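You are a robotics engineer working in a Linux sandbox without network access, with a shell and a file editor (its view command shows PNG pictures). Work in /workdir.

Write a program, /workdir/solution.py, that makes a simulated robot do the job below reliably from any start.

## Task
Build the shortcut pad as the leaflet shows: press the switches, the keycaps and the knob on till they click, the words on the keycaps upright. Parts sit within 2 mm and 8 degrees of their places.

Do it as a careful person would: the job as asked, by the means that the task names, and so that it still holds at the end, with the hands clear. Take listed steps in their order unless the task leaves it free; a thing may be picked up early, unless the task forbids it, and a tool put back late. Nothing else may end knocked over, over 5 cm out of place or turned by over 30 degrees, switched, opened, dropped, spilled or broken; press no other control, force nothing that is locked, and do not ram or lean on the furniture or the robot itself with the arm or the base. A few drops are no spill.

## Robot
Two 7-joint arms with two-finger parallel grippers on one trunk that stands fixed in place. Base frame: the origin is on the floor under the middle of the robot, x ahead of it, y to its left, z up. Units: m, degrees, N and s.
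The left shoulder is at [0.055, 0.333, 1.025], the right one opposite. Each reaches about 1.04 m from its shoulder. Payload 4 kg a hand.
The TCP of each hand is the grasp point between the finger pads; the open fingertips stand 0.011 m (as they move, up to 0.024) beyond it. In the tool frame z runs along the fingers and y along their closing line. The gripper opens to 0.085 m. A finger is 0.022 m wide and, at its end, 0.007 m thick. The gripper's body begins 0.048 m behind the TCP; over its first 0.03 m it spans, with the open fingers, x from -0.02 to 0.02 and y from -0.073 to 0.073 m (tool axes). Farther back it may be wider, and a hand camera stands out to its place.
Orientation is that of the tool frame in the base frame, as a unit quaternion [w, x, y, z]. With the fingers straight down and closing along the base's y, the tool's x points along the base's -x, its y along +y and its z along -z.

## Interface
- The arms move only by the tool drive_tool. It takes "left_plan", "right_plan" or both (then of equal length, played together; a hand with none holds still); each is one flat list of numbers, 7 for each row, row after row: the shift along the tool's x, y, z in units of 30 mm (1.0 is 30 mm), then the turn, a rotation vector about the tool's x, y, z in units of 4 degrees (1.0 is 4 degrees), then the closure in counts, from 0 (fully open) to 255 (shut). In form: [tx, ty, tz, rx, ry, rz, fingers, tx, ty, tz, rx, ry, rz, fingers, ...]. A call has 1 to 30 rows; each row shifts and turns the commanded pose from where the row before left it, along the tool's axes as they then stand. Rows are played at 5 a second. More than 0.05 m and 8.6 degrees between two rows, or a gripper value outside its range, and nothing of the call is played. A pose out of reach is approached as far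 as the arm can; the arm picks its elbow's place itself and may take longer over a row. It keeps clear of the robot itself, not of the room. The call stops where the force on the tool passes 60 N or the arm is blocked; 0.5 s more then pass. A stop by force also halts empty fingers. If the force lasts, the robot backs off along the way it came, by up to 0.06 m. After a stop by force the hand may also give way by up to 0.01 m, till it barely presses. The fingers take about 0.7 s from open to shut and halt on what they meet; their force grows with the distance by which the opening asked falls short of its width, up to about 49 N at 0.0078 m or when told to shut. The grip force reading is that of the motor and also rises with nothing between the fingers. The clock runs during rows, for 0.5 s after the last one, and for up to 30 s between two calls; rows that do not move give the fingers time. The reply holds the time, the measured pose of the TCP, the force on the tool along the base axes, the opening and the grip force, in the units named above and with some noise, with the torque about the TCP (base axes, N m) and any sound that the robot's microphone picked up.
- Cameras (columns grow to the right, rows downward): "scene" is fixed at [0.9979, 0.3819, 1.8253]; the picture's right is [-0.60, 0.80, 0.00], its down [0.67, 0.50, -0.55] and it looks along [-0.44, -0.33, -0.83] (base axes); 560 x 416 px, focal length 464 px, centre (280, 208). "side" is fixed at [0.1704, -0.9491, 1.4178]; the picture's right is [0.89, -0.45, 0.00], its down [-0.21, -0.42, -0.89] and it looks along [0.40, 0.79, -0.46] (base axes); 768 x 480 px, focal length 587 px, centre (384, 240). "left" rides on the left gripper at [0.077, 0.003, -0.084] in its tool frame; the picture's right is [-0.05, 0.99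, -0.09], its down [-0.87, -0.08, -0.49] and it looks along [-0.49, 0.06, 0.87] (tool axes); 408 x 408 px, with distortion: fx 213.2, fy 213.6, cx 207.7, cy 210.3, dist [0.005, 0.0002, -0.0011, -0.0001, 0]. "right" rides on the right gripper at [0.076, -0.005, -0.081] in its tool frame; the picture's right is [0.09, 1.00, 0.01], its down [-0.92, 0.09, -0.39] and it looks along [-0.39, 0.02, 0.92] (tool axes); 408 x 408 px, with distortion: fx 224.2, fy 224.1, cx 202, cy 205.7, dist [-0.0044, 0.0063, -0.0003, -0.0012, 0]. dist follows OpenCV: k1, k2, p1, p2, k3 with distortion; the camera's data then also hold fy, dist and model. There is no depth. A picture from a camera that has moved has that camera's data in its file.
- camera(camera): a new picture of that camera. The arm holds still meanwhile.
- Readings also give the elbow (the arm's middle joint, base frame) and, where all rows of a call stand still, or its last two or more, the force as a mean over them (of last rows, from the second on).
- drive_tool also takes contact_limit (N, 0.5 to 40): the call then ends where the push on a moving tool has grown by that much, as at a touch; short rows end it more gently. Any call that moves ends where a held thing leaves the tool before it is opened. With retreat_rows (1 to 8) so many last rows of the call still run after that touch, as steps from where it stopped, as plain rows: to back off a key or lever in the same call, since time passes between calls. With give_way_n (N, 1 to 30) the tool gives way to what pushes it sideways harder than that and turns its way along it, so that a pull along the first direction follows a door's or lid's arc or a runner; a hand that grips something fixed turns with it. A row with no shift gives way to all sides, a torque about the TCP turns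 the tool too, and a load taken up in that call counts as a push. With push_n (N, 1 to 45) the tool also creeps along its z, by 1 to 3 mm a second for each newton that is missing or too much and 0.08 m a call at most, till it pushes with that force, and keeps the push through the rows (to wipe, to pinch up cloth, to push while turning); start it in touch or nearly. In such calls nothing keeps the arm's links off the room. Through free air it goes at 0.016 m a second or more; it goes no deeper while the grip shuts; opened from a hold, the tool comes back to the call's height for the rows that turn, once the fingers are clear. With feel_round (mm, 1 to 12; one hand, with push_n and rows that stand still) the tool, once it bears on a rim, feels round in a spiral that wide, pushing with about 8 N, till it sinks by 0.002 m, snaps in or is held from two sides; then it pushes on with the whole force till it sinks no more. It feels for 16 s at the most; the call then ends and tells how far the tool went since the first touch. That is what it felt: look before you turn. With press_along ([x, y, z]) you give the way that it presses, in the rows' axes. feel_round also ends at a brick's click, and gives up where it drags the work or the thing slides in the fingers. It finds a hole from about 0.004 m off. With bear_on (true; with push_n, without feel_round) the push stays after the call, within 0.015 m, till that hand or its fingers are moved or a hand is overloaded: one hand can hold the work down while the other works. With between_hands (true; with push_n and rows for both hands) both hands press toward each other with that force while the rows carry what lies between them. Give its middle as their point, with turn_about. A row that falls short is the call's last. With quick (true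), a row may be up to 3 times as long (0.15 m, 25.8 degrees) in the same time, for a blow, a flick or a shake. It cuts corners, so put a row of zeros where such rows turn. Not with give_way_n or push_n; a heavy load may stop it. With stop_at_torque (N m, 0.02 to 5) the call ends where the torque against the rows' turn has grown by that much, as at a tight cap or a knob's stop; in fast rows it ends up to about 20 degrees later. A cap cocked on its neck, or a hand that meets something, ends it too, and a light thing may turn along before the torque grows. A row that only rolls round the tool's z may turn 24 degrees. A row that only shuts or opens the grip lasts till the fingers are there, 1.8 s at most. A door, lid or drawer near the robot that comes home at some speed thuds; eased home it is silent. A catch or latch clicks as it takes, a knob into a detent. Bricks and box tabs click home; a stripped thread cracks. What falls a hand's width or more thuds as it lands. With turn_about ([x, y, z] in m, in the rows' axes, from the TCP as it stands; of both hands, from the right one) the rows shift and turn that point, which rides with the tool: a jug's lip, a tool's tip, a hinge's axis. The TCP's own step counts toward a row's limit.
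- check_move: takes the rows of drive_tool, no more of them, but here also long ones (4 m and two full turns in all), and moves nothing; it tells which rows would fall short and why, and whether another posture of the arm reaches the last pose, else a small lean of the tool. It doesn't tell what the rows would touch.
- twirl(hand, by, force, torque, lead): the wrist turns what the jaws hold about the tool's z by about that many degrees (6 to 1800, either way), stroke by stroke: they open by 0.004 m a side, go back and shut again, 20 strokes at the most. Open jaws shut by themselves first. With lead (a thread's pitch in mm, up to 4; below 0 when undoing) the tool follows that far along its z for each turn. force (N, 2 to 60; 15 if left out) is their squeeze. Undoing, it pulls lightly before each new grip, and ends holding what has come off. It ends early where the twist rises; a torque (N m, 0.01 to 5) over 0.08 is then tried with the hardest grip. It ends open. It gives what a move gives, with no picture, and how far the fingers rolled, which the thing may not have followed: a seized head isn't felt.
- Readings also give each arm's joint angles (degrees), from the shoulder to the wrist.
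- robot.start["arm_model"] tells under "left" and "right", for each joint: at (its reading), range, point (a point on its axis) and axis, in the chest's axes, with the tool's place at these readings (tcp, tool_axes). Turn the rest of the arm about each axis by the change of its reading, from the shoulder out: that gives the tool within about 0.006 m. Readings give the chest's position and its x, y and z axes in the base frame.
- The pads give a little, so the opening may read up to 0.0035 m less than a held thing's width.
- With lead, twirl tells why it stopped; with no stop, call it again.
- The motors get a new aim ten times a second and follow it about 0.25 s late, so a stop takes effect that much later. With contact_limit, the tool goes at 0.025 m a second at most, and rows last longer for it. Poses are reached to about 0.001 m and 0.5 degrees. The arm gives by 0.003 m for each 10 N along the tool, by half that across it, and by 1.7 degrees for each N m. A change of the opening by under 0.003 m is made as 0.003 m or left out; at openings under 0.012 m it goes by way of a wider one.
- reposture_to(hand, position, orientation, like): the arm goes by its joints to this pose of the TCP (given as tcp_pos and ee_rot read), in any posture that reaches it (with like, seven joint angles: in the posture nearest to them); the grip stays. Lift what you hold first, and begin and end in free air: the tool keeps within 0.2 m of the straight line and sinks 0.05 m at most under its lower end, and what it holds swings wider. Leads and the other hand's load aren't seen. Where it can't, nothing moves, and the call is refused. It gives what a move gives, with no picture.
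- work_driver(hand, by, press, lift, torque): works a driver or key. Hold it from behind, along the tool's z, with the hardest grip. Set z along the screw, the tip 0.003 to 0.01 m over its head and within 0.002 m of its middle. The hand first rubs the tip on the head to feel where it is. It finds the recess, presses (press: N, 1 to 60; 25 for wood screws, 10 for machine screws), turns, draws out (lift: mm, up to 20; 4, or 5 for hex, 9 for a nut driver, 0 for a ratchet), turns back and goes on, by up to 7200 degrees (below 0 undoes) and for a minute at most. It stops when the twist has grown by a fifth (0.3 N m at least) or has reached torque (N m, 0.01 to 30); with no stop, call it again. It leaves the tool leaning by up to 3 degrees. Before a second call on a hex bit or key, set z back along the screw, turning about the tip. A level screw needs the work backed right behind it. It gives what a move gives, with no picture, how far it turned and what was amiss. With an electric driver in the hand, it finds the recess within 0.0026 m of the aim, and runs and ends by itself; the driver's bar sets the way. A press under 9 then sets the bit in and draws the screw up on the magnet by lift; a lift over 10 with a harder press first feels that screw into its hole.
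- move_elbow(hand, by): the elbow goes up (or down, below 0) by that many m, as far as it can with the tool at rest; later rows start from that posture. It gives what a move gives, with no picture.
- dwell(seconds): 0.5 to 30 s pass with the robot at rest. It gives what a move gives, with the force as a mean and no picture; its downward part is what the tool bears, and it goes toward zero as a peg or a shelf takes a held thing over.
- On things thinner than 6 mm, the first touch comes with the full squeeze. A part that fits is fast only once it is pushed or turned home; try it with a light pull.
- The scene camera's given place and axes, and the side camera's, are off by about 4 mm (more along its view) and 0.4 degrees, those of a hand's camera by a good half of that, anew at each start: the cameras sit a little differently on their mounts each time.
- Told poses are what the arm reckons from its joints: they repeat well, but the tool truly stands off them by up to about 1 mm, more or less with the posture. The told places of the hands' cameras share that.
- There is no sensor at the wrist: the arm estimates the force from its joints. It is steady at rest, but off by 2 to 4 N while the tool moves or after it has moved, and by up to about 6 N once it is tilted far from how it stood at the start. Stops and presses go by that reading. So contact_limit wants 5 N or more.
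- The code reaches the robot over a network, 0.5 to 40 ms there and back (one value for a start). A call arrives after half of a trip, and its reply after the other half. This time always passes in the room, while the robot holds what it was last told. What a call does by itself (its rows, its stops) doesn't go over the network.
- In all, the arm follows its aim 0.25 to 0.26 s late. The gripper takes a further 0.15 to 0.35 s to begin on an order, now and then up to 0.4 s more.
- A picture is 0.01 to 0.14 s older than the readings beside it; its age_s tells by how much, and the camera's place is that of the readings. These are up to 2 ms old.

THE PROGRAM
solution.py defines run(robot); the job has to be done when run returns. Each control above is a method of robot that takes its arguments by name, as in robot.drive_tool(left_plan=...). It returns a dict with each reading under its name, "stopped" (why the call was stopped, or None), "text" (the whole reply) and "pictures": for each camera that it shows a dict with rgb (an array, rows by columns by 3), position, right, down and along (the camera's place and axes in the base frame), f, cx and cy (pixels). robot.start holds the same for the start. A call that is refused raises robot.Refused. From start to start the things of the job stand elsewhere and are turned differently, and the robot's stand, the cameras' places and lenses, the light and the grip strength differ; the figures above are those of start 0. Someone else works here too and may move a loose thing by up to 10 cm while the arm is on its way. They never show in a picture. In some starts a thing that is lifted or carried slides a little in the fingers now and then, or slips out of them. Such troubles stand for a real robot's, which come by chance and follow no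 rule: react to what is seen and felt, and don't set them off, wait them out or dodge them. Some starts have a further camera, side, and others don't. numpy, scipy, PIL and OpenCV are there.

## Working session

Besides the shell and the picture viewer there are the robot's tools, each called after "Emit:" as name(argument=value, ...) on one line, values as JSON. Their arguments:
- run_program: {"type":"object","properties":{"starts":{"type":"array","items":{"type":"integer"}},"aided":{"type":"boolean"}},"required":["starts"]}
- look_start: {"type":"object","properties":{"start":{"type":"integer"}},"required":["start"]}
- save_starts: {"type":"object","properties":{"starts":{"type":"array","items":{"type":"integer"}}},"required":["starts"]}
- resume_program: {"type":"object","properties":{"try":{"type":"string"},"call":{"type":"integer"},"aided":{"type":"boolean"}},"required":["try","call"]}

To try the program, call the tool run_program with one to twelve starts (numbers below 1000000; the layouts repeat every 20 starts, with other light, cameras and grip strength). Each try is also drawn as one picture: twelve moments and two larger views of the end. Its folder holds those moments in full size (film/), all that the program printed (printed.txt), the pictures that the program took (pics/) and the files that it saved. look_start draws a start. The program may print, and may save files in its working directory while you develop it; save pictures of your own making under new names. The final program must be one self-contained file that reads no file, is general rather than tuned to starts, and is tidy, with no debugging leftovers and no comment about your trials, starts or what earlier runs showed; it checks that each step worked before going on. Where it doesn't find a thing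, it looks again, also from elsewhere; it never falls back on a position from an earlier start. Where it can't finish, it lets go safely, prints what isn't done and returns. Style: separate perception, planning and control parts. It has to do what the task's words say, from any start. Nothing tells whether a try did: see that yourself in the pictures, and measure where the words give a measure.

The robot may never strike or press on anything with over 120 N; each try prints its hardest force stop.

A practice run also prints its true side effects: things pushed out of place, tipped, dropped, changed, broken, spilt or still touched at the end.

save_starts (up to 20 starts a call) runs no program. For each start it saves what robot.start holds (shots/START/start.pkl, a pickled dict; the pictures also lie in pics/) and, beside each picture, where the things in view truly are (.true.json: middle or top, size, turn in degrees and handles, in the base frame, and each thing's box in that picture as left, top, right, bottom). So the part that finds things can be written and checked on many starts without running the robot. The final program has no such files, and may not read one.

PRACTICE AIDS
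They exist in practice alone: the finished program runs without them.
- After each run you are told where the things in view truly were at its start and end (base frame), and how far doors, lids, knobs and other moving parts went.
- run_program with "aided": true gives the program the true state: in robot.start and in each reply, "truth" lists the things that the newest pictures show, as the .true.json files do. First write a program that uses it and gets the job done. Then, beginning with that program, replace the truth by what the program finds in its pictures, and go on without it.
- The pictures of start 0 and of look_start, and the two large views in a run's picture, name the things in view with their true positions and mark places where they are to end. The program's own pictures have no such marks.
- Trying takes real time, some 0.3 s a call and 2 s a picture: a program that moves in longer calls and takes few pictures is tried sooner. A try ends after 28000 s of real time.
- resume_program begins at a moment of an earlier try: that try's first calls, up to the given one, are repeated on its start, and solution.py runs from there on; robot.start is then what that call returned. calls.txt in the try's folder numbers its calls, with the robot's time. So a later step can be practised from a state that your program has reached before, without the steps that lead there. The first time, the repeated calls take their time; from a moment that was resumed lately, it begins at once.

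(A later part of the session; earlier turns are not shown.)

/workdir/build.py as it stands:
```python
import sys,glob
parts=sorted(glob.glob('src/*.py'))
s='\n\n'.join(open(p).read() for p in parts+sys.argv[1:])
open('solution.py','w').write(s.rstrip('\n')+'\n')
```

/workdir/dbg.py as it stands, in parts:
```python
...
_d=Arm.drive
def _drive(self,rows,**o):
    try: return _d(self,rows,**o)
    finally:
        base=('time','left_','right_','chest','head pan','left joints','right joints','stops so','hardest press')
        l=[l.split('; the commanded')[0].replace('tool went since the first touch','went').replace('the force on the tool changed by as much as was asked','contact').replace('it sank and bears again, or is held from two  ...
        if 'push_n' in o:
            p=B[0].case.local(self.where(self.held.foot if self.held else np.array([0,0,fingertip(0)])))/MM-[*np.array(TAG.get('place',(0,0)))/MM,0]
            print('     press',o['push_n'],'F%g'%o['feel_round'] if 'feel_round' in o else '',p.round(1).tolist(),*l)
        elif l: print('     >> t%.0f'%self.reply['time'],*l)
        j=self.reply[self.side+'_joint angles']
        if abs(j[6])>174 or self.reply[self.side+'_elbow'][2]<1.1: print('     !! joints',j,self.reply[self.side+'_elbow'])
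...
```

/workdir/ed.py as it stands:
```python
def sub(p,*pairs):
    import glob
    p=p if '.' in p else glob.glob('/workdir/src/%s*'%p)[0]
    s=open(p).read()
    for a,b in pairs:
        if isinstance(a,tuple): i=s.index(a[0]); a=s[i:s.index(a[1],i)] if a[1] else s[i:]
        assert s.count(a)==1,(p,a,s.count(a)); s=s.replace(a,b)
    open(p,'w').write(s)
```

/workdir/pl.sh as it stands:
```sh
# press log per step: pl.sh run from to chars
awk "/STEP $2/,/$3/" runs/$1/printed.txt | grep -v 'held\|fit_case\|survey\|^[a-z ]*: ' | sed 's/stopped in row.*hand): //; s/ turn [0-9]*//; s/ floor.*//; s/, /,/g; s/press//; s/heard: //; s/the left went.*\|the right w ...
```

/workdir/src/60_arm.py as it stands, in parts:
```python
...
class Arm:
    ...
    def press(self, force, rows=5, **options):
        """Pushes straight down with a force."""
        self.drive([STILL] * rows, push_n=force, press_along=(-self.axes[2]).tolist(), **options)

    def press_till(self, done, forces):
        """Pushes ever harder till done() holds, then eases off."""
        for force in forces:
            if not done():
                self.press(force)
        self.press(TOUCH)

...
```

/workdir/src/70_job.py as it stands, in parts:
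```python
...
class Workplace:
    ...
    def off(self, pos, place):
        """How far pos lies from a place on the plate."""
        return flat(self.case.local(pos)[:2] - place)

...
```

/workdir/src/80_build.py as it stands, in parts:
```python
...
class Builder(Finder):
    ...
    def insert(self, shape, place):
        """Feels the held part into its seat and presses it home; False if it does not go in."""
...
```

Emit:
run_program(starts=[31200,32201,33202,34203,35204,36205,37206,38207,39208,40209,41210,42211])

```text
start 31200: the program ran to its end; ended at 613 s after 410 calls; force stops 0; side effects: none; picture: runs/037_start31200/film.png
truly, at the start (base frame, m): shortcut pad case middle [0.582, 0.119, 0.875], turned -79.0 degrees; key switch middle [0.66, -0.029, 0.872], turned -116.0 degrees; key switch middle [0.65, -0.086, 0.872], turned -177.0 degrees; key switch middle [0.677, -0.125, 0.872], turned -42.0 degrees; key switch middle [0.612, -0.074, 0.872], turned -35.0 degrees; key switch middle [0.586, -0.099, 0.872], turned -81.0 degrees; key switch middle [0.622, -0.155, 0.872], turned -106.0 degrees; blue keycap middle [0.566, 0.458, 0.869], turned -102.0 degrees; green keycap middle [0.631, 0.371, 0.869], turned 143.0 degrees; yellow keycap middle [0.567, 0.397, 0.869], turned -88.0 degrees; white keycap middle [0.582, 0.361, 0.869], turned -41.0 degrees; red keycap middle [0.621, 0.423, 0.869], turned 100.0 degrees; purple keycap middle [0.538, 0.426, 0.869], turned 147.0 degrees; volume knob middle [0.613, 0.329, 0.872], turned 114.0 degrees; shortcut pad leaflet middle [0.679, -0.429, 1.001], turned -83.0 degrees; keycap tray middle [0.599, 0.391, 0.874], turned -64.0 degrees
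truly, at the end (base frame, m): shortcut pad case middle [0.581, 0.116, 0.875], turned -80.0 degrees; key switch middle [0.602, 0.106, 0.882], turned -170.0 degrees; key switch middle [0.588, 0.178, 0.882], turned -170.0 degrees; key switch middle [0.595, 0.142, 0.882], turned -80.0 degrees; key switch middle [0.552, 0.172, 0.882], turned 101.0 degrees; key switch middle [0.565, 0.099, 0.882], turned 100.0 degrees; blue keycap middle [0.588, 0.178, 0.893], turned -80.0 degrees; green keycap middle [0.595, 0.142, 0.893], turned -80.0 degrees; yellow keycap middle [0.602, 0.106, 0.893], turned -80.0 degrees; white keycap middle [0.552, 0.172, 0.893], turned -80.0 degrees; red keycap middle [0.558, 0.135, 0.893], turned -79.0 degrees; purple keycap middle [0.565, 0.099, 0.893], turned -80.0 degrees; volume knob middle [0.592, 0.057, 0.89], turned 124.0 degrees; shortcut pad leaflet middle [0.679, -0.429, 1.001], turned -83.0 degrees; keycap tray middle [0.599, 0.391, 0.874], turned -64.0 degrees

start 32201: the program ran to its end; ended at 734 s after 490 calls; force stops 0; side effects: none; picture: runs/037_start32201/film.png
truly, at the start (base frame, m): shortcut pad case middle [0.647, 0.02, 0.866], turned -67.0 degrees; key switch middle [0.711, -0.162, 0.863], turned -173.0 degrees; key switch middle [0.727, -0.195, 0.863], turned 7.0 degrees; key switch middle [0.723, -0.261, 0.863], turned 14.0 degrees; key switch middle [0.654, -0.171, 0.863], turned -173.0 degrees; key switch middle [0.67, -0.224, 0.863], turned -23.0 degrees; key switch middle [0.664, -0.262, 0.863], turned -25.0 degrees; blue keycap middle [0.539, 0.235, 0.859], turned 117.0 degrees; green keycap middle [0.509, 0.332, 0.859], turned -119.0 degrees; yellow keycap middle [0.558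, 0.29, 0.859], turned 82.0 degrees; white keycap middle [0.582, 0.32, 0.859], turned -133.0 degrees; red keycap middle [0.579, 0.246, 0.859], turned 155.0 degrees; purple keycap middle [0.524, 0.268, 0.859], turned -26.0 degrees; volume knob middle [0.57, 0.196, 0.862], turned 63.0 degrees; keycap tray middle [0.559, 0.247, 0.864], turned -72.0 degrees
truly, at the end (base frame, m): shortcut pad case middle [0.648, 0.02, 0.866], turned -68.0 degrees; key switch middle [0.642, 0.083, 0.873], turned 113.0 degrees; key switch middle [0.608, 0.069, 0.873], turned -67.0 degrees; key switch middle [0.636, 0.0, 0.873], turned -157.0 degrees; key switch middle [0.656, 0.049, 0.873], turned -157.0 degrees; key switch middle [0.67, 0.014, 0.873], turned -67.0 degrees; key switch middle [0.622, 0.034, 0.873], turned -158.0 degrees; blue keycap middle [0.642, 0.083, 0.883], turned -67.0 degrees; green keycap middle [0.656, 0.049, 0.883], turned -68.0 degrees; yellow keycap middle [0.67, 0.014, 0.883], turned -68.0 degrees; white keycap middle [0.608, 0.069, 0.883], turned -68.0 degrees; red keycap middle [0.622, 0.034, 0.883], turned -67.0 degrees; purple keycap middle [0.636, 0.0, 0.883], turned -67.0 degrees; volume knob middle [0.671, -0.035, 0.881], turned 24.0 degrees

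start 33202: the program ran to its end; ended at 673 s after 471 calls; force stops 0; side effects: none; picture: runs/037_start33202/film.png
truly, at the start (base frame, m): shortcut pad case middle [0.627, 0.136, 0.869], turned -76.0 degrees; key switch middle [0.705, -0.019, 0.865], turned -82.0 degrees; key switch middle [0.712, -0.07, 0.865], turned -82.0 degrees; key switch middle [0.72, -0.122, 0.865], turned -82.0 degrees; key switch middle [0.658, -0.026, 0.865], turned -82.0 degrees; key switch middle [0.665, -0.077, 0.865], turned -82.0 degrees; key switch middle [0.672, -0.129, 0.865], turned -82.0 degrees; blue keycap middle [0.566, 0.397, 0.862], turned -76.0 degrees; green keycap middle [0.602, 0.457, 0.862], turned -76.0 degrees; yellow keycap middle [0.579, 0.35, 0.862], turned -76.0 degrees; white keycap middle [0.626, 0.362, 0.862], turned -76.0 degrees; red keycap middle [0.614, 0.409, 0.862], turned -76.0 degrees; purple keycap middle [0.554, 0.445, 0.862], turned -76.0 degrees; volume knob middle [0.618, 0.304, 0.865], turned -76.0 degrees; keycap tray middle [0.6, 0.375, 0.868], turned -76.0 degrees; shortcut pad leaflet middle [0.782, -0.414, 0.979], turned -77.0 degrees
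truly, at the end (base frame, m): shortcut pad case middle [0.627, 0.136, 0.869], turned -76.0 degrees; key switch middle [0.639, 0.163, 0.876], turned -76.0 degrees; key switch middle [0.649, 0.127, 0.876], turned -76.0 degrees; key switch middle [0.604, 0.154, 0.876], turned -75.0 degrees; key switch middle [0.63, 0.199, 0.876], turned -76.0 degrees; key switch middle [0.594, 0.19, 0.876], turned -76.0 degrees; key switch middle [0.613, 0.118, 0.876], turned -76.0 degrees; blue keycap middle [0.63, 0.199, 0.886], turned -78.0 degrees; green keycap middle [0.639, 0.163, 0.886], turned -75.0 degrees; yellow keycap middle [0.649, 0.127, 0.886], turned -76.0 degrees; white keycap middle [0.594, 0.19, 0.886], turned -75.0 degrees; red keycap middle [0.604, 0.154, 0.886], turned -75.0 degrees; purple keycap middle [0.613, 0.118, 0.886], turned -75.0 degrees; volume knob middle [0.642, 0.078, 0.883], turned -62.0 degrees; keycap tray middle [0.6, 0.376, 0.868], turned -76.0 degrees

start 34203: the program ran to its end; ended at 725 s after 506 calls; force stops 0; side effects: none; picture: runs/037_start34203/film.png
truly, at the start (base frame, m): shortcut pad case middle [0.63, -0.137, 0.875], turned -92.0 degrees; key switch middle [0.648, -0.351, 0.872], turned -150.0 degrees; key switch middle [0.639, -0.387, 0.872], turned 34.0 degrees; key switch middle [0.589, -0.43, 0.872], turned -5.0 degrees; key switch middle [0.613, -0.321, 0.872], turned 80.0 degrees; key switch middle [0.589, -0.366, 0.872], turned 48.0 degrees; key switch middle [0.543, -0.398, 0.872], turned -145.0 degrees; blue keycap middle [0.726, 0.174, 0.869], turned -29.0 degrees; green keycap middle [0.661, 0.126, 0.869], turned 46.0 degrees; yellow keycap middle [0.674, 0.081, 0.869], turned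 32.0 degrees; white keycap middle [0.714, 0.122, 0.869], turned -67.0 degrees; red keycap middle [0.671, 0.183, 0.869], turned 5.0 degrees; purple keycap middle [0.724, 0.089, 0.869], turned 107.0 degrees; volume knob middle [0.671, 0.015, 0.872], turned -144.0 degrees; switch tray middle [0.612, -0.369, 0.875], turned -123.0 degrees; rechargeable battery middle [0.719, -0.397, 0.884], turned -97.0 degrees
truly, at the end (base frame, m): shortcut pad case middle [0.631, -0.137, 0.875], turned -92.0 degrees; key switch middle [0.614, -0.076, 0.882], turned 178.0 degrees; key switch middle [0.649, -0.152, 0.882], turned -2.0 degrees; key switch middle [0.612, -0.15, 0.882], turned -92.0 degrees; key switch middle [0.65, -0.115, 0.882], turned 88.0 degrees; key switch middle [0.651, -0.078, 0.882], turned 88.0 degrees; key switch middle [0.613, -0.113, 0.882], turned -91.0 degrees; blue keycap middle [0.651, -0.078, 0.892], turned -92.0 degrees; green keycap middle [0.65, -0.115, 0.892], turned -92.0 degrees; yellow keycap middle [0.649, -0.152, 0.892], turned -92.0 degrees; white keycap middle [0.614, -0.076, 0.892], turned -91.0 degrees; red keycap middle [0.613, -0.113, 0.892], turned -92.0 degrees; purple keycap middle [0.612, -0.15, 0.892], turned -92.0 degrees; volume knob middle [0.629, -0.197, 0.89], turned -175.0 degrees; switch tray middle [0.612, -0.369, 0.875], turned -123.0 degrees; shortcut pad leaflet middle [0.552, -0.712, 0.983], turned -98.0 degrees

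start 35204: the program ran to its end; ended at 575 s after 382 calls; force stops 0; side effects: none; picture: runs/037_start35204/film.png
truly, at the start (base frame, m): 
truly, at the end (base frame, m): shortcut pad case middle [0.513, -0.05, 0.877], turned -108.0 degrees; key switch middle [0.515, 0.013, 0.884], turned -18.0 degrees; key switch middle [0.538, -0.034, 0.884], turned 71.0 degrees; key switch middle [0.526, -0.069, 0.884], turned -108.0 degrees; key switch middle [0.491, -0.058, 0.884], turned 71.0 degrees; key switch middle [0.55, 0.001, 0.884], turned 162.0 degrees; key switch middle [0.503, -0.022, 0.884], turned -108.0 degrees; blue keycap middle [0.55, 0.001, 0.894], turned -108.0 degrees; green keycap middle [0.538, -0.034, 0.894], turned -109.0 degrees; yellow keycap middle [0.526, -0.069, 0.894], turned -108.0 degrees; white keycap middle [0.515, 0.013, 0.894], turned -108.0 degrees; red keycap middle [0.503, -0.022, 0.894], turned -109.0 degrees; purple keycap middle [0.491, -0.058, 0.894], turned -108.0 degrees; volume knob middle [0.494, -0.107, 0.891], turned 157.0 degrees; shortcut pad leaflet middle [0.455, -0.591, 0.993], turned -98.0 degrees; switch tray middle [0.543, -0.262, 0.877], turned -86.0 degrees

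start 36205: the program ran to its end; ended at 612 s after 418 calls; force stops 0; side effects: none; picture: runs/037_start36205/film.png
truly, at the start (base frame, m): shortcut pad case middle [0.68, 0.149, 0.873], turned -81.0 degrees; key switch middle [0.714, -0.014, 0.87], turned -130.0 degrees; key switch middle [0.686, -0.066, 0.87], turned 179.0 degrees; key switch middle [0.693, -0.115, 0.87], turned 57.0 degrees; key switch middle [0.658, -0.041, 0.87], turned 84.0 degrees; key switch middle [0.656, -0.098, 0.87], turned 109.0 degrees; key switch middle [0.657, -0.146, 0.87], turned -75.0 degrees; blue keycap middle [0.576, 0.461, 0.866], turned 131.0 degrees; green keycap middle [0.598, 0.428, 0.866], turned -100.0 degrees; yellow keycap middle [0.656, 0.382, 0.866], turned -31.0 degrees; white keycap middle [0.679, 0.415, 0.866], turned 94.0 degrees; red keycap middle [0.608, 0.333, 0.866], turned -18.0 degrees; purple keycap middle [0.665, 0.467, 0.866], turned -60.0 degrees; volume knob middle [0.631, 0.294, 0.869], turned -103.0 degrees; keycap tray middle [0.641, 0.386, 0.871], turned -80.0 degrees; shortcut pad leaflet middle [0.719, -0.407, 0.996], turned -86.0 degrees
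truly, at the end (base frame, m): shortcut pad case middle [0.692, 0.142, 0.873], turned -83.0 degrees; key switch middle [0.708, 0.167, 0.88], turned -83.0 degrees; key switch middle [0.703, 0.204, 0.88], turned -173.0 degrees; key switch middle [0.666, 0.199, 0.88], turned 97.0 degrees; key switch middle [0.712, 0.13, 0.88], turned 97.0 degrees; key switch middle [0.671, 0.163, 0.88], turned -173.0 degrees; key switch middle [0.676, 0.126, 0.88], turned 7.0 degrees; blue keycap middle [0.703, 0.204, 0.89], turned -82.0 degrees; green keycap middle [0.708, 0.167, 0.89], turned -83.0 degrees; yellow keycap middle [0.712, 0.13, 0.89], turned -83.0 degrees; white keycap middle [0.666, 0.199, 0.89], turned -83.0 degrees; red keycap middle [0.671, 0.163, 0.89], turned -83.0 degrees; purple keycap middle [0.676, 0.126, 0.89], turned -83.0 degrees; volume knob middle [0.7, 0.082, 0.888], turned -67.0 degrees
truly, parts that move: hot air gun trigger slides from 0 (shut) to 9 (open) mm: -0 at the start, -0 to -0 on the way, -0 at the end

start 37206: the program ran to its end; ended at 752 s after 529 calls; force stops 0; side effects: none; picture: runs/037_start37206/film.png
truly, at the start (base frame, m): shortcut pad case middle [0.6, -0.121, 0.873], turned -96.0 degrees; key switch middle [0.635, -0.28, 0.87], turned 169.0 degrees; key switch middle [0.608, -0.322, 0.87], turned -100.0 degrees; key switch middle [0.581, -0.4, 0.87], turned -28.0 degrees; key switch middle [0.567, -0.261, 0.87], turned -144.0 degrees; key switch middle [0.557, -0.304, 0.87], turned -171.0 degrees; key switch middle [0.529, -0.35, 0.87], turned 166.0 degrees; blue keycap middle [0.592, 0.107, 0.867], turned 46.0 degrees; green keycap middle [0.673, 0.12, 0.867], turned -52.0 degrees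; yellow keycap middle [0.605, 0.179, 0.867], turned 85.0 degrees; white keycap middle [0.654, 0.073, 0.867], turned -161.0 degrees; red keycap middle [0.673, 0.186, 0.867], turned -116.0 degrees; purple keycap middle [0.624, 0.137, 0.867], turned -105.0 degrees; volume knob middle [0.609, 0.04, 0.87], turned 69.0 degrees; switch tray middle [0.574, -0.337, 0.871], turned -119.0 degrees; keycap tray middle [0.636, 0.106, 0.873], turned -97.0 degrees
truly, at the end (base frame, m): shortcut pad case middle [0.68, -0.126, 0.873], turned -99.0 degrees; key switch middle [0.696, -0.143, 0.88], turned 82.0 degrees; key switch middle [0.665, -0.1, 0.88], turned -98.0 degrees; key switch middle [0.67, -0.064, 0.88], turned 171.0 degrees; key switch middle [0.707, -0.069, 0.88], turned -99.0 degrees; key switch middle [0.701, -0.106, 0.88], turned 172.0 degrees; key switch middle [0.659, -0.137, 0.88], turned 172.0 degrees; blue keycap middle [0.707, -0.069, 0.89], turned -97.0 degrees; green keycap middle [0.701, -0.106, 0.89], turned -98.0 degrees; yellow keycap middle [0.696, -0.143, 0.89], turned -99.0 degrees; white keycap middle [0.67, -0.064, 0.89], turned -98.0 degrees; red keycap middle [0.665, -0.1, 0.89], turned -98.0 degrees; purple keycap middle [0.659, -0.137, 0.89], turned -99.0 degrees; volume knob middle [0.671, -0.185, 0.888], turned 30.0 degrees; shortcut pad leaflet middle [0.482, -0.664, 0.99], turned -102.0 degrees; switch tray middle [0.574, -0.337, 0.871], turned -119.0 degrees

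start 38207: the program ran to its end; ended at 612 s after 408 calls; force stops 0; side effects: none; picture: runs/037_start38207/film.png
truly, at the start (base frame, m): shortcut pad case middle [0.566, 0.09, 0.882], turned -60.0 degrees; key switch middle [0.612, -0.079, 0.879], turned 117.0 degrees; key switch middle [0.62, -0.122, 0.879], turned -86.0 degrees; key switch middle [0.62, -0.163, 0.879], turned -27.0 degrees; key switch middle [0.566, -0.074, 0.879], turned -145.0 degrees; key switch middle [0.573, -0.105, 0.879], turned 99.0 degrees; key switch middle [0.563, -0.156, 0.879], turned -12.0 degrees; blue keycap middle [0.475, 0.407, 0.876], turned 40.0 degrees; green keycap middle [0.461, 0.319, 0.876], turned 138.0 degrees; yellow keycap middle [0.471, 0.361, 0.876], turned 159.0 degrees; white keycap middle [0.495, 0.333, 0.876], turned 124.0 degrees; red keycap middle [0.4, 0.392, 0.876], turned -62.0 degrees; purple keycap middle [0.418, 0.332, 0.876], turned -17.0 degrees; volume knob middle [0.503, 0.286, 0.879], turned -117.0 degrees; switch tray middle [0.597, -0.117, 0.882], turned -74.0 degrees; rechargeable battery middle [0.736, -0.104, 0.891], turned -27.0 degrees
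truly, at the end (base frame, m): shortcut pad case middle [0.58, 0.085, 0.882], turned -61.0 degrees; key switch middle [0.535, 0.128, 0.889], turned 119.0 degrees; key switch middle [0.567, 0.146, 0.889], turned -61.0 degrees; key switch middle [0.553, 0.096, 0.889], turned 29.0 degrees; key switch middle [0.585, 0.114, 0.889], turned -61.0 degrees; key switch middle [0.603, 0.081, 0.889], turned 119.0 degrees; key switch middle [0.571, 0.063, 0.889], turned -151.0 degrees; blue keycap middle [0.567, 0.146, 0.9], turned -60.0 degrees; green keycap middle [0.585, 0.114, 0.9], turned -61.0 degrees; yellow keycap middle [0.603, 0.081, 0.9], turned -61.0 degrees; white keycap middle [0.535, 0.128, 0.9], turned -60.0 degrees; red keycap middle [0.553, 0.096, 0.9], turned -61.0 degrees; purple keycap middle [0.571, 0.063, 0.9], turned -61.0 degrees; volume knob middle [0.609, 0.032, 0.897], turned -179.0 degrees; keycap tray middle [0.471, 0.335, 0.882], turned -60.0 degrees; shortcut pad leaflet middle [0.685, -0.431, 1.002], turned -73.0 degrees
truly, parts that move: hot air gun trigger slides from 0 (shut) to 9 (open) mm: -0 at the start, -0 to -0 on the way, -0 at the end

start 39208: the program ran to its end; ended at 662 s after 454 calls; force stops 0; side effects: none; picture: runs/037_start39208/film.png
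truly, at the start (base frame, m): shortcut pad case middle [0.573, -0.033, 0.882], turned -72.0 degrees; key switch middle [0.598, -0.182, 0.878], turned 141.0 degrees; key switch middle [0.627, -0.24, 0.878], turned 60.0 degrees; key switch middle [0.594, -0.278, 0.878], turned -174.0 degrees; key switch middle [0.558, -0.207, 0.878], turned 73.0 degrees; key switch middle [0.569, -0.256, 0.878], turned 64.0 degrees; key switch middle [0.543, -0.306, 0.878], turned 179.0 degrees; blue keycap middle [0.594, 0.239, 0.875], turned 106.0 degrees; green keycap middle [0.551, 0.234, 0.875], turned 79.0 degrees; yellow keycap middle [0.623, 0.193, 0.875], turned -19.0 degrees; white keycap middle [0.564, 0.279, 0.875], turned 46.0 degrees; red keycap middle [0.573, 0.179, 0.875], turned -15.0 degrees; purple keycap middle [0.62, 0.298, 0.875], turned -40.0 degrees; volume knob middle [0.592, 0.139, 0.878], turned -152.0 degrees; switch tray middle [0.588, -0.247, 0.88], turned -92.0 degrees; keycap tray middle [0.595, 0.218, 0.88], turned -83.0 degrees
truly, at the end (base frame, m): shortcut pad case middle [0.573, -0.034, 0.882], turned -72.0 degrees; key switch middle [0.572, 0.029, 0.889], turned 108.0 degrees; key switch middle [0.595, -0.042, 0.889], turned 108.0 degrees; key switch middle [0.548, -0.018, 0.889], turned -162.0 degrees; key switch middle [0.583, -0.007, 0.889], turned 108.0 degrees; key switch middle [0.537, 0.018, 0.889], turned 107.0 degrees; key switch middle [0.559, -0.053, 0.889], turned 108.0 degrees; blue keycap middle [0.572, 0.029, 0.899], turned -72.0 degrees; green keycap middle [0.583, -0.006, 0.899], turned -72.0 degrees; yellow keycap middle [0.594, -0.042, 0.899], turned -72.0 degrees; white keycap middle [0.537, 0.018, 0.899], turned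 -73.0 degrees; red keycap middle [0.548, -0.017, 0.899], turned -73.0 degrees; purple keycap middle [0.559, -0.053, 0.899], turned -73.0 degrees; volume knob middle [0.591, -0.091, 0.896], turned -165.0 degrees; shortcut pad leaflet middle [0.599, -0.589, 1.008], turned -92.0 degrees

start 40209: the program ran to its end; ended at 569 s after 382 calls; force stops 0; side effects: none; picture: runs/037_start40209/film.png
truly, at the start (base frame, m): shortcut pad case middle [0.502, -0.108, 0.866], turned -81.0 degrees; key switch middle [0.563, -0.243, 0.863], turned 77.0 degrees; key switch middle [0.542, -0.31, 0.863], turned 28.0 degrees; key switch middle [0.536, -0.37, 0.863], turned 173.0 degrees; key switch middle [0.498, -0.249, 0.863], turned 90.0 degrees; key switch middle [0.506, -0.307, 0.863], turned 91.0 degrees; key switch middle [0.497, -0.344, 0.863], turned 29.0 degrees; blue keycap middle [0.56, 0.23, 0.86], turned -158.0 degrees; green keycap middle [0.509, 0.159, 0.86], turned 6.0 degrees; yellow keycap middle [0.568, 0.113, 0.86], turned -33.0 degrees; white keycap middle [0.505, 0.118, 0.86], turned 171.0 degrees; red keycap middle [0.509, 0.206, 0.86], turned 109.0 degrees; purple keycap middle [0.55, 0.188, 0.86], turned 16.0 degrees; volume knob middle [0.567, 0.052, 0.863], turned 28.0 degrees; switch tray middle [0.531, -0.306, 0.865], turned -86.0 degrees; keycap tray middle [0.546, 0.144, 0.866], turned -77.0 degrees
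truly, at the end (base frame, m): shortcut pad case middle [0.502, -0.109, 0.866], turned -81.0 degrees; key switch middle [0.486, -0.126, 0.873], turned 99.0 degrees; key switch middle [0.523, -0.12, 0.873], turned 9.0 degrees; key switch middle [0.48, -0.089, 0.873], turned 99.0 degrees; key switch middle [0.511, -0.047, 0.873], turned 9.0 degrees; key switch middle [0.517, -0.083, 0.873], turned 99.0 degrees; key switch middle [0.474, -0.053, 0.873], turned 9.0 degrees; blue keycap middle [0.511, -0.047, 0.884], turned -81.0 degrees; green keycap middle [0.517, -0.083, 0.884], turned -81.0 degrees; yellow keycap middle [0.523, -0.12, 0.884], turned -81.0 degrees; white keycap middle [0.474, -0.053, 0.884], turned -81.0 degrees; red keycap middle [0.48, -0.089, 0.884], turned -80.0 degrees; purple keycap middle [0.486, -0.126, 0.884], turned -81.0 degrees; volume knob middle [0.512, -0.168, 0.881], turned 6.0 degrees; shortcut pad leaflet middle [0.499, -0.647, 0.99], turned -97.0 degrees; switch tray middle [0.531, -0.306, 0.865], turned -86.0 degrees

start 41210: the program ran to its end; ended at 776 s after 537 calls; force stops 0; side effects: none; picture: runs/037_start41210/film.png
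truly, at the start (base frame, m): shortcut pad case middle [0.546, -0.067, 0.869], turned -74.0 degrees; key switch middle [0.62, -0.221, 0.865], turned -40.0 degrees; key switch middle [0.601, -0.269, 0.865], turned -136.0 degrees; key switch middle [0.596, -0.322, 0.865], turned 4.0 degrees; key switch middle [0.545, -0.215, 0.865], turned -98.0 degrees; key switch middle [0.54, -0.273, 0.865], turned -83.0 degrees; key switch middle [0.553, -0.315, 0.865], turned 61.0 degrees; blue keycap middle [0.57, 0.197, 0.862], turned -27.0 degrees; green keycap middle [0.527, 0.244, 0.862], turned -83.0 degrees; yellow keycap middle [0.57, 0.253, 0.862], turned 65.0 degrees; white keycap middle [0.596, 0.171, 0.862], turned 152.0 degrees; red keycap middle [0.517, 0.193, 0.862], turned -112.0 degrees; purple keycap middle [0.552, 0.145, 0.862], turned -36.0 degrees; volume knob middle [0.556, 0.092, 0.865], turned -97.0 degrees; keycap tray middle [0.567, 0.175, 0.867], turned -86.0 degrees; switch tray middle [0.587, -0.281, 0.867], turned -89.0 degrees
truly, at the end (base frame, m): shortcut pad case middle [0.543, -0.07, 0.869], turned -76.0 degrees; key switch middle [0.564, -0.079, 0.876], turned -76.0 degrees; key switch middle [0.528, -0.088, 0.876], turned -166.0 degrees; key switch middle [0.519, -0.052, 0.876], turned 13.0 degrees; key switch middle [0.555, -0.044, 0.876], turned -167.0 degrees; key switch middle [0.547, -0.008, 0.876], turned -76.0 degrees; key switch middle [0.511, -0.016, 0.876], turned 104.0 degrees; blue keycap middle [0.547, -0.008, 0.886], turned -77.0 degrees; green keycap middle [0.555, -0.044, 0.886], turned -76.0 degrees; yellow keycap middle [0.564, -0.079, 0.886], turned -76.0 degrees; white keycap middle [0.511, -0.016, 0.886], turned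 -77.0 degrees; red keycap middle [0.519, -0.052, 0.886], turned -77.0 degrees; purple keycap middle [0.528, -0.088, 0.886], turned -76.0 degrees; volume knob middle [0.557, -0.129, 0.883], turned -113.0 degrees; shortcut pad leaflet middle [0.615, -0.626, 0.992], turned -88.0 degrees

start 42211: the program ran to its end; ended at 773 s after 513 calls; force stops 0; side effects: none; picture: runs/037_start42211/film.png
truly, at the start (base frame, m): shortcut pad case middle [0.667, -0.127, 0.881], turned -112.0 degrees; key switch middle [0.619, -0.3, 0.878], turned 119.0 degrees; key switch middle [0.629, -0.337, 0.878], turned -145.0 degrees; key switch middle [0.606, -0.375, 0.878], turned -115.0 degrees; key switch middle [0.581, -0.291, 0.878], turned 74.0 degrees; key switch middle [0.571, -0.34, 0.878], turned -3.0 degrees; key switch middle [0.57, -0.371, 0.878], turned -103.0 degrees; blue keycap middle [0.632, 0.158, 0.874], turned 116.0 degrees; green keycap middle [0.628, 0.238, 0.874], turned 144.0 degrees; yellow keycap middle [0.579, 0.247, 0.874], turned -167.0 degrees; white keycap middle [0.664, 0.119, 0.874], turned 149.0 degrees; red keycap middle [0.598, 0.098, 0.874], turned -41.0 degrees; purple keycap middle [0.58, 0.17, 0.874], turned -97.0 degrees; volume knob middle [0.641, 0.082, 0.877], turned 72.0 degrees; keycap tray middle [0.626, 0.139, 0.879], turned -78.0 degrees; switch tray middle [0.6, -0.333, 0.881], turned -107.0 degrees
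truly, at the end (base frame, m): shortcut pad case middle [0.666, -0.128, 0.881], turned -112.0 degrees; key switch middle [0.692, -0.113, 0.888], turned 68.0 degrees; key switch middle [0.706, -0.079, 0.888], turned -112.0 degrees; key switch middle [0.671, -0.065, 0.888], turned -23.0 degrees; key switch middle [0.658, -0.099, 0.888], turned 68.0 degrees; key switch middle [0.678, -0.148, 0.888], turned -22.0 degrees; key switch middle [0.644, -0.134, 0.888], turned 158.0 degrees; blue keycap middle [0.706, -0.079, 0.898], turned -111.0 degrees; green keycap middle [0.692, -0.113, 0.898], turned -112.0 degrees; yellow keycap middle [0.678, -0.148, 0.898], turned -112.0 degrees; white keycap middle [0.671, -0.065, 0.898], turned -111.0 degrees; red keycap middle [0.658, -0.099, 0.898], turned -112.0 degrees; purple keycap middle [0.644, -0.134, 0.898], turned -112.0 degrees; volume knob middle [0.644, -0.183, 0.896], turned 20.0 degrees; shortcut pad leaflet middle [0.554, -0.646, 0.992], turned -94.0 degrees; switch tray middle [0.6, -0.333, 0.881], turned -107.0 degrees
```

```bash
cd /workdir && cat > sm.sh <<'E'
# summary of a dbg batch: sh sm.sh 036
python3 lg.py "$1*" 0; grep 'pop\|blocked\|limit at\|TROUBLE\|ALERT\|Not done\|Stopped\|!!' runs/$1*/printed.txt | sed 's/runs.[0-9]*_start//; s/.printed.txt//' | tr -s ' ' | cut -c1-130
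E
sh sm.sh 037
```

```text
== 7_start31200 R16 R8 R8 R-8f R-8 R-23f L L L L L L L END pics 66 real 839
== 7_start32201 R8f R8f R8f R8R12>R-24>R8f R-8f R-8f L-8 L L8 L L L L8 END pics 90 real 952
== 7_start33202 L8L8f L16 R16R16 R16f R8f R8 L L L L L L L END pics 70 real 920
== 7_start34203 R R R Rf R R L8 R16 R16 L8L8 L8L8 R-16 R8 END pics 72 real 975
== 7_start35204 Rf R R-8 Rf R Rf L L L L8 L L L END pics 65 real 733
== 7_start36205 L16L16 L16 L8f L16 L16 R-23R-23 L23 L L8 L L L L8 END pics 70 real 826
== 7_start37206 RR>R8 R8f Rf R-8f Rf R L-16 R16R16 R23>R R8 R23 R16 R END pics 91 real 1040
== 7_start38207 R8 R8 R8f Rf R-8f R L L L L L L-8 L END pics 66 real 811
== 7_start39208 Rf R R Rf Rf R-16 L L L L L L L8 END pics 66 real 895
== 7_start40209 R Rf R R R-8 Rf L L-8 L L-8 L L L END pics 65 real 742
== 7_start41210 Rf R-8RR>Rf Rf Rf R Rf L L L L L L L8f END pics 91 real 1030
== 7_start42211 R8 R RR R-8f Rf R-8f L16 L16 L23L23 L8L16 R8 R16 R8 END pics 85 real 1025
32201: TROUBLE #21 t181 the part slipped in the fingers
37206: ALERT case moved? #13
37206: TROUBLE #16 t93 the case has gone out of reach
37206: press 45 [0.0, 1.3, 5.3] heard: snap stopped in row 5 (left hand): the arm was blocked
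39208: press 20 [0.5, 0.8, 8.7] heard: pop
39208: press 32 [0.8, 0.2, 18.8] heard: pop
39208: press 20 [0.7, 0.4, 9.2] heard: pop
39208: press 20 [0.1, -0.0, 9.3] heard: pop
41210: TROUBLE #15 t124 the fingers got no good grip
42211: TROUBLE #18 t143 the fingers got no good grip
42211: ALERT misfit #38 None
42211: press 45 [-0.4, 0.3, 8.3] heard: snap stopped in row 5 (left hand): the arm was blocked
```

```bash
cd /workdir; sh pl.sh 037_start39208 blue END 260; echo; awk '{d=$2-p; p=$2; if ($2>290 && $2<480 && d>1.45 && d<1.62) printf "%s:%s ", $1,$2}' runs/037_start39208/calls.txt
```

```text
 blue #30 t236; 7 [101.0,-17.4,-0.2]; L 0 seat; 7 [0.3,0.6,8.9]; 20 [0.5,0.8,8.7] pop; 7 [0.3,0.7,8.9] snap; 7 [0.3,0.3,19.4]; 20 [0.5,0.6,19.1]; 32 [-0.0,0.4,18.0] snap; 7 [-0.1,0.2,18.3];
 green #47 t344; L 0 seat; 7 [-0.1,0.4,9.0]; 20 [0.1,0.5,8.9]; 7 [0.0,0.3,9.0]; 7 [0.8,-0.0,19.2]; 20 [0.8,0.1,18.9]; 32 [0.8,0.2,18.8] pop; 45 [0.5,0.1,17.5] snap; 7 [0.6,0.0,18.0] snap;
 yellow #50 t400; L 0 seat; 7 [0.5,0.2,9.2]; 20 [0.7,0.5,9.1]; 7 [0.5,0.4,9.2]; 7 [1.0,-0.1,19.2]; 20 [1.1,0.0,18.9]; 32 [0.6,-0.3,17.9] snap; 7 [0.7,-0.2,18.2];
 white #53 t444; L 0 seat; 7 [-0.1,0.4,9.0]; 20 [0.1,0.5,8.8]; 7 [-0.1,0.4,9.0]; 7 [-0.2,0.7,19.3]; 20 [0.0,0.7,19.0]; 32 [-0.4,0.3,18.0] snap; 7 [-0.4,0.1,18.3];
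 red #56 t494; L 0 seat; 7 [0.6,0.3,9.3]; 20 [0.7,0.4,9.2] pop; 7 [0.8,0.3,9.3] snap; 7 [0.4,-0.1,19.3]; 20 [0.8,0.3,18.9]; 32 [0.3,0.3,18.0] snap; 7 [0.4,0.1,18.4];
 purple #59 t539; L 0 seat; 7 [-0.1,-0.2,9.5]; 20 [0.1,-0.0,9.3] pop; 7 [0.0,-0.2,9.5] snap; 7 [0.3,0.3,19.1]; 20 [0.3,0.5,18.9]; 32 [0.4,1.0,18.5]; 45 [0.0,0.7,17.6] snap; 7 [0.1,0.5,18.0];
 knob #62 t592; L 8 seat; 7 [-0.3,0.1,3.6]; 20 [-0.3,0.3,3.5]; 7 [-0.2,0.3,3.6]; 7 [-0.3,-0.6,20.4]; 20 [-0.4,-0.6,20.3]; 32 [-0.4,-0.5,20.1]; 45 [-0.8,-0.7,19.2] snap; 7 [-0.8,-0.6,19.4];All the parts are ed on.;END pics 66 real 895 ;

204:290.2 206:291.7 223:319.0 224:320.5 225:322.0 230:328.0 233:333.9 234:335.4 235:337.0 236:338.5 258:372.6 259:374.1 260:375.6 265:381.6 268:387.5 269:389.0 270:390.5 271:392.1 272:393.6 283:414.7 288:421.3 289:422.9 290:424.4 298:433.9 299:435.4 300:436.9 301:438.4 312:459.2 322:470.5 323:472.0 324:473.5 329:479.5 
```

```bash
cd /workdir && cat > solution.py <<'E'
import numpy as np
from scipy.spatial.transform import Rotation
def run(robot):
    r0=robot.start
    def P(t,r): print(t,(1e3*(np.array(r['left_tcp_pos'])-r0['left_tcp_pos'])).round(1),r['left_ft_force'],r['left_torque'],[l[:60] for l in r['text'].splitlines() if l.startswith(('heard','stopped'))])
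    P('start',r0)
    def pr(f,**o):
        try: P((f,o),robot.drive_tool(left_plan=[0,0,0,0,0,0,255]*5,push_n=f,**o))
        except robot.Refused as e: print('refused',e)
    for o in ({},{},dict(give_way_n=3),dict(give_way_n=1),{}):
        pr(20,**o); pr(7)
    print('\n'*3000)
E
```

```text
(no output)
```

Emit:
resume_program(try="037_start39208", call=223)

```text
start 39208: the program ran to its end; ended at 334 s after 10 calls; force stops 0; side effects: kp cap blue is still touched; picture: runs/038_start39208/film.png
truly, at the start (base frame, m): shortcut pad case middle [0.573, -0.033, 0.882], turned -72.0 degrees; key switch middle [0.598, -0.182, 0.878], turned 141.0 degrees; key switch middle [0.627, -0.24, 0.878], turned 60.0 degrees; key switch middle [0.594, -0.278, 0.878], turned -174.0 degrees; key switch middle [0.558, -0.207, 0.878], turned 73.0 degrees; key switch middle [0.569, -0.256, 0.878], turned 64.0 degrees; key switch middle [0.543, -0.306, 0.878], turned 179.0 degrees; blue keycap middle [0.594, 0.239, 0.875], turned 106.0 degrees; green keycap middle [0.551, 0.234, 0.875], turned 79.0 degrees; yellow keycap middle [0.623, 0.193, 0.875], turned -19.0 degrees; white keycap middle [0.564, 0.279, 0.875], turned 46.0 degrees; red keycap middle [0.573, 0.179, 0.875], turned -15.0 degrees; purple keycap middle [0.62, 0.298, 0.875], turned -40.0 degrees; volume knob middle [0.592, 0.139, 0.878], turned -152.0 degrees; switch tray middle [0.588, -0.247, 0.88], turned -92.0 degrees; keycap tray middle [0.595, 0.218, 0.88], turned -83.0 degrees
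truly, at the end (base frame, m): shortcut pad case middle [0.572, -0.034, 0.882], turned -72.0 degrees; key switch middle [0.571, 0.029, 0.889], turned 108.0 degrees; key switch middle [0.594, -0.041, 0.889], turned 108.0 degrees; key switch middle [0.547, -0.018, 0.889], turned -162.0 degrees; key switch middle [0.582, -0.006, 0.889], turned 108.0 degrees; key switch middle [0.535, 0.018, 0.889], turned 108.0 degrees; key switch middle [0.559, -0.053, 0.889], turned 109.0 degrees; blue keycap middle [0.571, 0.029, 0.9], turned -72.0 degrees; green keycap middle [0.551, 0.234, 0.875], turned 79.0 degrees; yellow keycap middle [0.623, 0.193, 0.875], turned -19.0 degrees; white keycap middle [0.564, 0.279, 0.875], turned 46.0 degrees; red keycap middle [0.573, 0.179, 0.875], turned -15.0 degrees; purple keycap middle [0.62, 0.298, 0.875], turned -40.0 degrees; volume knob middle [0.592, 0.139, 0.878], turned -152.0 degrees; keycap tray middle [0.595, 0.218, 0.88], turned -83.0 degrees; sleeved wire on its holder middle [0.799, 0.073, 0.876], turned -99.0 degrees
```

```bash
cd /workdir && grep -v '^$' runs/038_start39208/printed.txt | cut -c1-200; python3 build.py dbg.py
```

```text
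start [0. 0. 0.] [-3.2, 1.1, 7.7] [0.19, -0.14, 0.01] []
(20, {}) [ 0.2 -0.1 -0.2] [-6.5, 3.3, 19.2] [0.22, -0.02, 0.01] ['heard: pop']
(7, {}) [0.1 0.  0. ] [-3.1, 0.9, 6.5] [0.17, -0.07, 0.03] ['heard: snap']
(20, {}) [ 0.1 -0.1 -0.3] [-5.8, 3.2, 20.8] [0.2, 0.0, 0.04] []
(7, {}) [ 0.1 -0.1  0. ] [-2.8, 0.9, 6.4] [0.17, -0.07, 0.02] []
(20, {'give_way_n': 3}) [ 0.   0.  -0.3] [-4.0, 2.0, 20.0] [0.17, -0.09, 0.08] []
(7, {}) [-0.4  0.1 -0.1] [-0.7, -0.5, 7.3] [0.14, -0.16, 0.09] []
(20, {'give_way_n': 1}) [-0.1  0.  -0.3] [-2.6, 0.1, 19.7] [0.12, -0.04, 0.04] []
(7, {}) [-0.4  0.3 -0.1] [-0.7, -1.7, 7.2] [0.12, -0.12, 0.04] []
(20, {}) [-0.1  0.1 -0.3] [-2.3, -0.2, 19.5] [0.14, -0.08, 0.07] []
(7, {}) [-0.4  0.3 -0.1] [-0.5, -1.9, 7.1] [0.1, -0.15, 0.1] []
```

```bash
cd /workdir && cat > /tmp/p.py <<'E'
import sys; sys.path.insert(0,'/workdir')
from ed import sub
sub('60',('''        """Pushes ever harder till done() holds, then eases off."""
        for force in forces:
            if not done():
                self.press(force)
''','''        """Pushes ever harder, yielding sideways, till done() holds; then eases off."""
        for force in forces:
            if not done():
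                self.press(force, give_way_n=3)
'''))
sub('dbg.py',("p.round(1).tolist(),*l)","p.round(1).tolist(),*['f%.0f a%.1f'%(np.hypot(*self.reply[self.side+'_ft_force'][:2]),np.degrees(Rotation.from_matrix(A.T@self.axes).magnitude()))]*(o['push_n']>10),*l)"),
("def _drive(self,rows,**o):\n","def _drive(self,rows,**o):\n    A=self.axes\n"))
E
python3 /tmp/p.py && python3 build.py dbg.py
```

```text
(no output)
```

Emit:
run_program(starts=[39208,15114,23,12111], aided=true)

```text
start 39208: the program ran to its end; ended at 651 s after 443 calls; force stops 0; side effects: none; picture: runs/039_start39208/film.png
truly, at the start (base frame, m): shortcut pad case middle [0.573, -0.033, 0.882], turned -72.0 degrees; key switch middle [0.598, -0.182, 0.878], turned 141.0 degrees; key switch middle [0.627, -0.24, 0.878], turned 60.0 degrees; key switch middle [0.594, -0.278, 0.878], turned -174.0 degrees; key switch middle [0.558, -0.207, 0.878], turned 73.0 degrees; key switch middle [0.569, -0.256, 0.878], turned 64.0 degrees; key switch middle [0.543, -0.306, 0.878], turned 179.0 degrees; blue keycap middle [0.594, 0.239, 0.875], turned 106.0 degrees; green keycap middle [0.551, 0.234, 0.875], turned 79.0 degrees; yellow keycap middle [0.623, 0.193, 0.875], turned -19.0 degrees; white keycap middle [0.564, 0.279, 0.875], turned 46.0 degrees; red keycap middle [0.573, 0.179, 0.875], turned -15.0 degrees; purple keycap middle [0.62, 0.298, 0.875], turned -40.0 degrees; volume knob middle [0.592, 0.139, 0.878], turned -152.0 degrees; switch tray middle [0.588, -0.247, 0.88], turned -92.0 degrees; keycap tray middle [0.595, 0.218, 0.88], turned -83.0 degrees
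truly, at the end (base frame, m): shortcut pad case middle [0.568, -0.032, 0.882], turned -71.0 degrees; key switch middle [0.566, 0.031, 0.889], turned 109.0 degrees; key switch middle [0.531, 0.019, 0.889], turned 109.0 degrees; key switch middle [0.543, -0.016, 0.889], turned -161.0 degrees; key switch middle [0.578, -0.004, 0.889], turned 109.0 degrees; key switch middle [0.59, -0.039, 0.889], turned 109.0 degrees; key switch middle [0.555, -0.051, 0.889], turned 109.0 degrees; blue keycap middle [0.566, 0.031, 0.899], turned -71.0 degrees; green keycap middle [0.578, -0.004, 0.899], turned -71.0 degrees; yellow keycap middle [0.59, -0.039, 0.899], turned -71.0 degrees; white keycap middle [0.531, 0.019, 0.899], turned -75.0 degrees; red keycap middle [0.543, -0.016, 0.899], turned -67.0 degrees; purple keycap middle [0.555, -0.051, 0.899], turned -72.0 degrees; volume knob middle [0.587, -0.089, 0.896], turned -163.0 degrees; shortcut pad leaflet middle [0.599, -0.589, 1.008], turned -92.0 degrees

start 15114: the program ran to its end; ended at 650 s after 439 calls; force stops 0; side effects: none; picture: runs/039_start15114/film.png
truly, at the start (base frame, m): shortcut pad case middle [0.512, -0.106, 0.881], turned -109.0 degrees; key switch middle [0.524, -0.284, 0.878], turned -80.0 degrees; key switch middle [0.524, -0.32, 0.878], turned -174.0 degrees; key switch middle [0.511, -0.361, 0.878], turned -24.0 degrees; key switch middle [0.471, -0.294, 0.878], turned -166.0 degrees; key switch middle [0.474, -0.349, 0.878], turned 152.0 degrees; key switch middle [0.455, -0.397, 0.878], turned -115.0 degrees; blue keycap middle [0.527, 0.19, 0.875], turned 155.0 degrees; green keycap middle [0.593, 0.222, 0.875], turned -90.0 degrees; yellow keycap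 middle [0.512, 0.124, 0.875], turned 36.0 degrees; white keycap middle [0.561, 0.157, 0.875], turned -127.0 degrees; red keycap middle [0.547, 0.231, 0.875], turned -133.0 degrees; purple keycap middle [0.551, 0.093, 0.875], turned -103.0 degrees; volume knob middle [0.499, 0.074, 0.878], turned -50.0 degrees; switch tray middle [0.497, -0.332, 0.88], turned -81.0 degrees; keycap tray middle [0.534, 0.138, 0.881], turned -113.0 degrees
truly, at the end (base frame, m): shortcut pad case middle [0.513, -0.106, 0.881], turned -109.0 degrees; key switch middle [0.538, -0.091, 0.888], turned -20.0 degrees; key switch middle [0.55, -0.056, 0.888], turned -20.0 degrees; key switch middle [0.526, -0.125, 0.888], turned -19.0 degrees; key switch middle [0.491, -0.113, 0.888], turned -110.0 degrees; key switch middle [0.515, -0.043, 0.888], turned -110.0 degrees; key switch middle [0.503, -0.078, 0.888], turned -109.0 degrees; blue keycap middle [0.55, -0.056, 0.898], turned -109.0 degrees; green keycap middle [0.538, -0.091, 0.898], turned -109.0 degrees; yellow keycap middle [0.526, -0.125, 0.898], turned -109.0 degrees; white keycap middle [0.515, -0.043, 0.898], turned -110.0 degrees; red keycap middle [0.503, -0.078, 0.898], turned -109.0 degrees; purple keycap middle [0.491, -0.113, 0.898], turned -110.0 degrees; volume knob middle [0.493, -0.163, 0.896], turned -41.0 degrees; shortcut pad leaflet middle [0.46, -0.67, 0.989], turned -101.0 degrees; switch tray middle [0.497, -0.333, 0.88], turned -81.0 degrees

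start 23: the program ran to its end; ended at 700 s after 492 calls; force stops 0; side effects: none; picture: runs/039_start23/film.png
truly, at the start (base frame, m): shortcut pad case middle [0.63, -0.137, 0.875], turned -92.0 degrees; key switch middle [0.648, -0.351, 0.872], turned -150.0 degrees; key switch middle [0.639, -0.387, 0.872], turned 34.0 degrees; key switch middle [0.589, -0.43, 0.872], turned -5.0 degrees; key switch middle [0.613, -0.321, 0.872], turned 80.0 degrees; key switch middle [0.589, -0.366, 0.872], turned 48.0 degrees; key switch middle [0.543, -0.398, 0.872], turned -145.0 degrees; blue keycap middle [0.726, 0.174, 0.869], turned -29.0 degrees; green keycap middle [0.661, 0.126, 0.869], turned 46.0 degrees; yellow keycap middle [0.674, 0.081, 0.869], turned 32.0 degrees; white keycap middle [0.714, 0.122, 0.869], turned -67.0 degrees; red keycap middle [0.671, 0.183, 0.869], turned 5.0 degrees; purple keycap middle [0.724, 0.089, 0.869], turned 107.0 degrees; volume knob middle [0.671, 0.015, 0.872], turned -144.0 degrees; switch tray middle [0.612, -0.369, 0.875], turned -123.0 degrees
truly, at the end (base frame, m): shortcut pad case middle [0.624, -0.141, 0.875], turned -91.0 degrees; key switch middle [0.606, -0.081, 0.882], turned -91.0 degrees; key switch middle [0.605, -0.118, 0.882], turned -2.0 degrees; key switch middle [0.605, -0.155, 0.882], turned -90.0 degrees; key switch middle [0.642, -0.155, 0.882], turned 89.0 degrees; key switch middle [0.643, -0.082, 0.882], turned 89.0 degrees; key switch middle [0.642, -0.119, 0.882], turned -91.0 degrees; blue keycap middle [0.643, -0.082, 0.892], turned -91.0 degrees; green keycap middle [0.642, -0.119, 0.892], turned -91.0 degrees; yellow keycap middle [0.642, -0.155, 0.892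], turned -91.0 degrees; white keycap middle [0.606, -0.081, 0.892], turned -91.0 degrees; red keycap middle [0.605, -0.118, 0.892], turned -91.0 degrees; purple keycap middle [0.605, -0.155, 0.892], turned -91.0 degrees; volume knob middle [0.622, -0.201, 0.89], turned -174.0 degrees; switch tray middle [0.612, -0.369, 0.875], turned -123.0 degrees; shortcut pad leaflet middle [0.552, -0.712, 0.983], turned -98.0 degrees

start 12111: the program ran to its end; ended at 728 s after 482 calls; force stops 0; side effects: none; picture: runs/039_start12111/film.png
truly, at the start (base frame, m): shortcut pad case middle [0.667, -0.127, 0.881], turned -112.0 degrees; key switch middle [0.619, -0.3, 0.878], turned 119.0 degrees; key switch middle [0.629, -0.337, 0.878], turned -145.0 degrees; key switch middle [0.606, -0.375, 0.878], turned -115.0 degrees; key switch middle [0.581, -0.291, 0.878], turned 74.0 degrees; key switch middle [0.571, -0.34, 0.878], turned -4.0 degrees; key switch middle [0.57, -0.371, 0.878], turned -103.0 degrees; blue keycap middle [0.632, 0.158, 0.874], turned 116.0 degrees; green keycap middle [0.629, 0.237, 0.874], turned 144.0 degrees; yellow keycap middle [0.579, 0.246, 0.874], turned -167.0 degrees; white keycap middle [0.664, 0.119, 0.874], turned 149.0 degrees; red keycap middle [0.598, 0.097, 0.874], turned -41.0 degrees; purple keycap middle [0.58, 0.17, 0.874], turned -97.0 degrees; volume knob middle [0.641, 0.082, 0.877], turned 72.0 degrees; keycap tray middle [0.626, 0.139, 0.879], turned -78.0 degrees; sleeved wire on its holder middle [0.819, -0.001, 0.875], turned -42.0 degrees
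truly, at the end (base frame, m): shortcut pad case middle [0.667, -0.127, 0.881], turned -112.0 degrees; key switch middle [0.707, -0.078, 0.888], turned 158.0 degrees; key switch middle [0.679, -0.147, 0.888], turned 158.0 degrees; key switch middle [0.672, -0.064, 0.888], turned -22.0 degrees; key switch middle [0.658, -0.099, 0.888], turned 68.0 degrees; key switch middle [0.693, -0.113, 0.888], turned -112.0 degrees; key switch middle [0.644, -0.133, 0.888], turned 158.0 degrees; blue keycap middle [0.707, -0.078, 0.898], turned -112.0 degrees; green keycap middle [0.693, -0.113, 0.898], turned -112.0 degrees; yellow keycap middle [0.679, -0.147, 0.898], turned -112.0 degrees; white keycap middle [0.672, -0.064, 0.898], turned -112.0 degrees; red keycap middle [0.658, -0.099, 0.898], turned -112.0 degrees; purple keycap middle [0.644, -0.133, 0.898], turned -112.0 degrees; volume knob middle [0.644, -0.182, 0.896], turned 20.0 degrees; shortcut pad leaflet middle [0.554, -0.646, 0.992], turned -94.0 degrees; switch tray middle [0.6, -0.333, 0.881], turned -107.0 degrees
```

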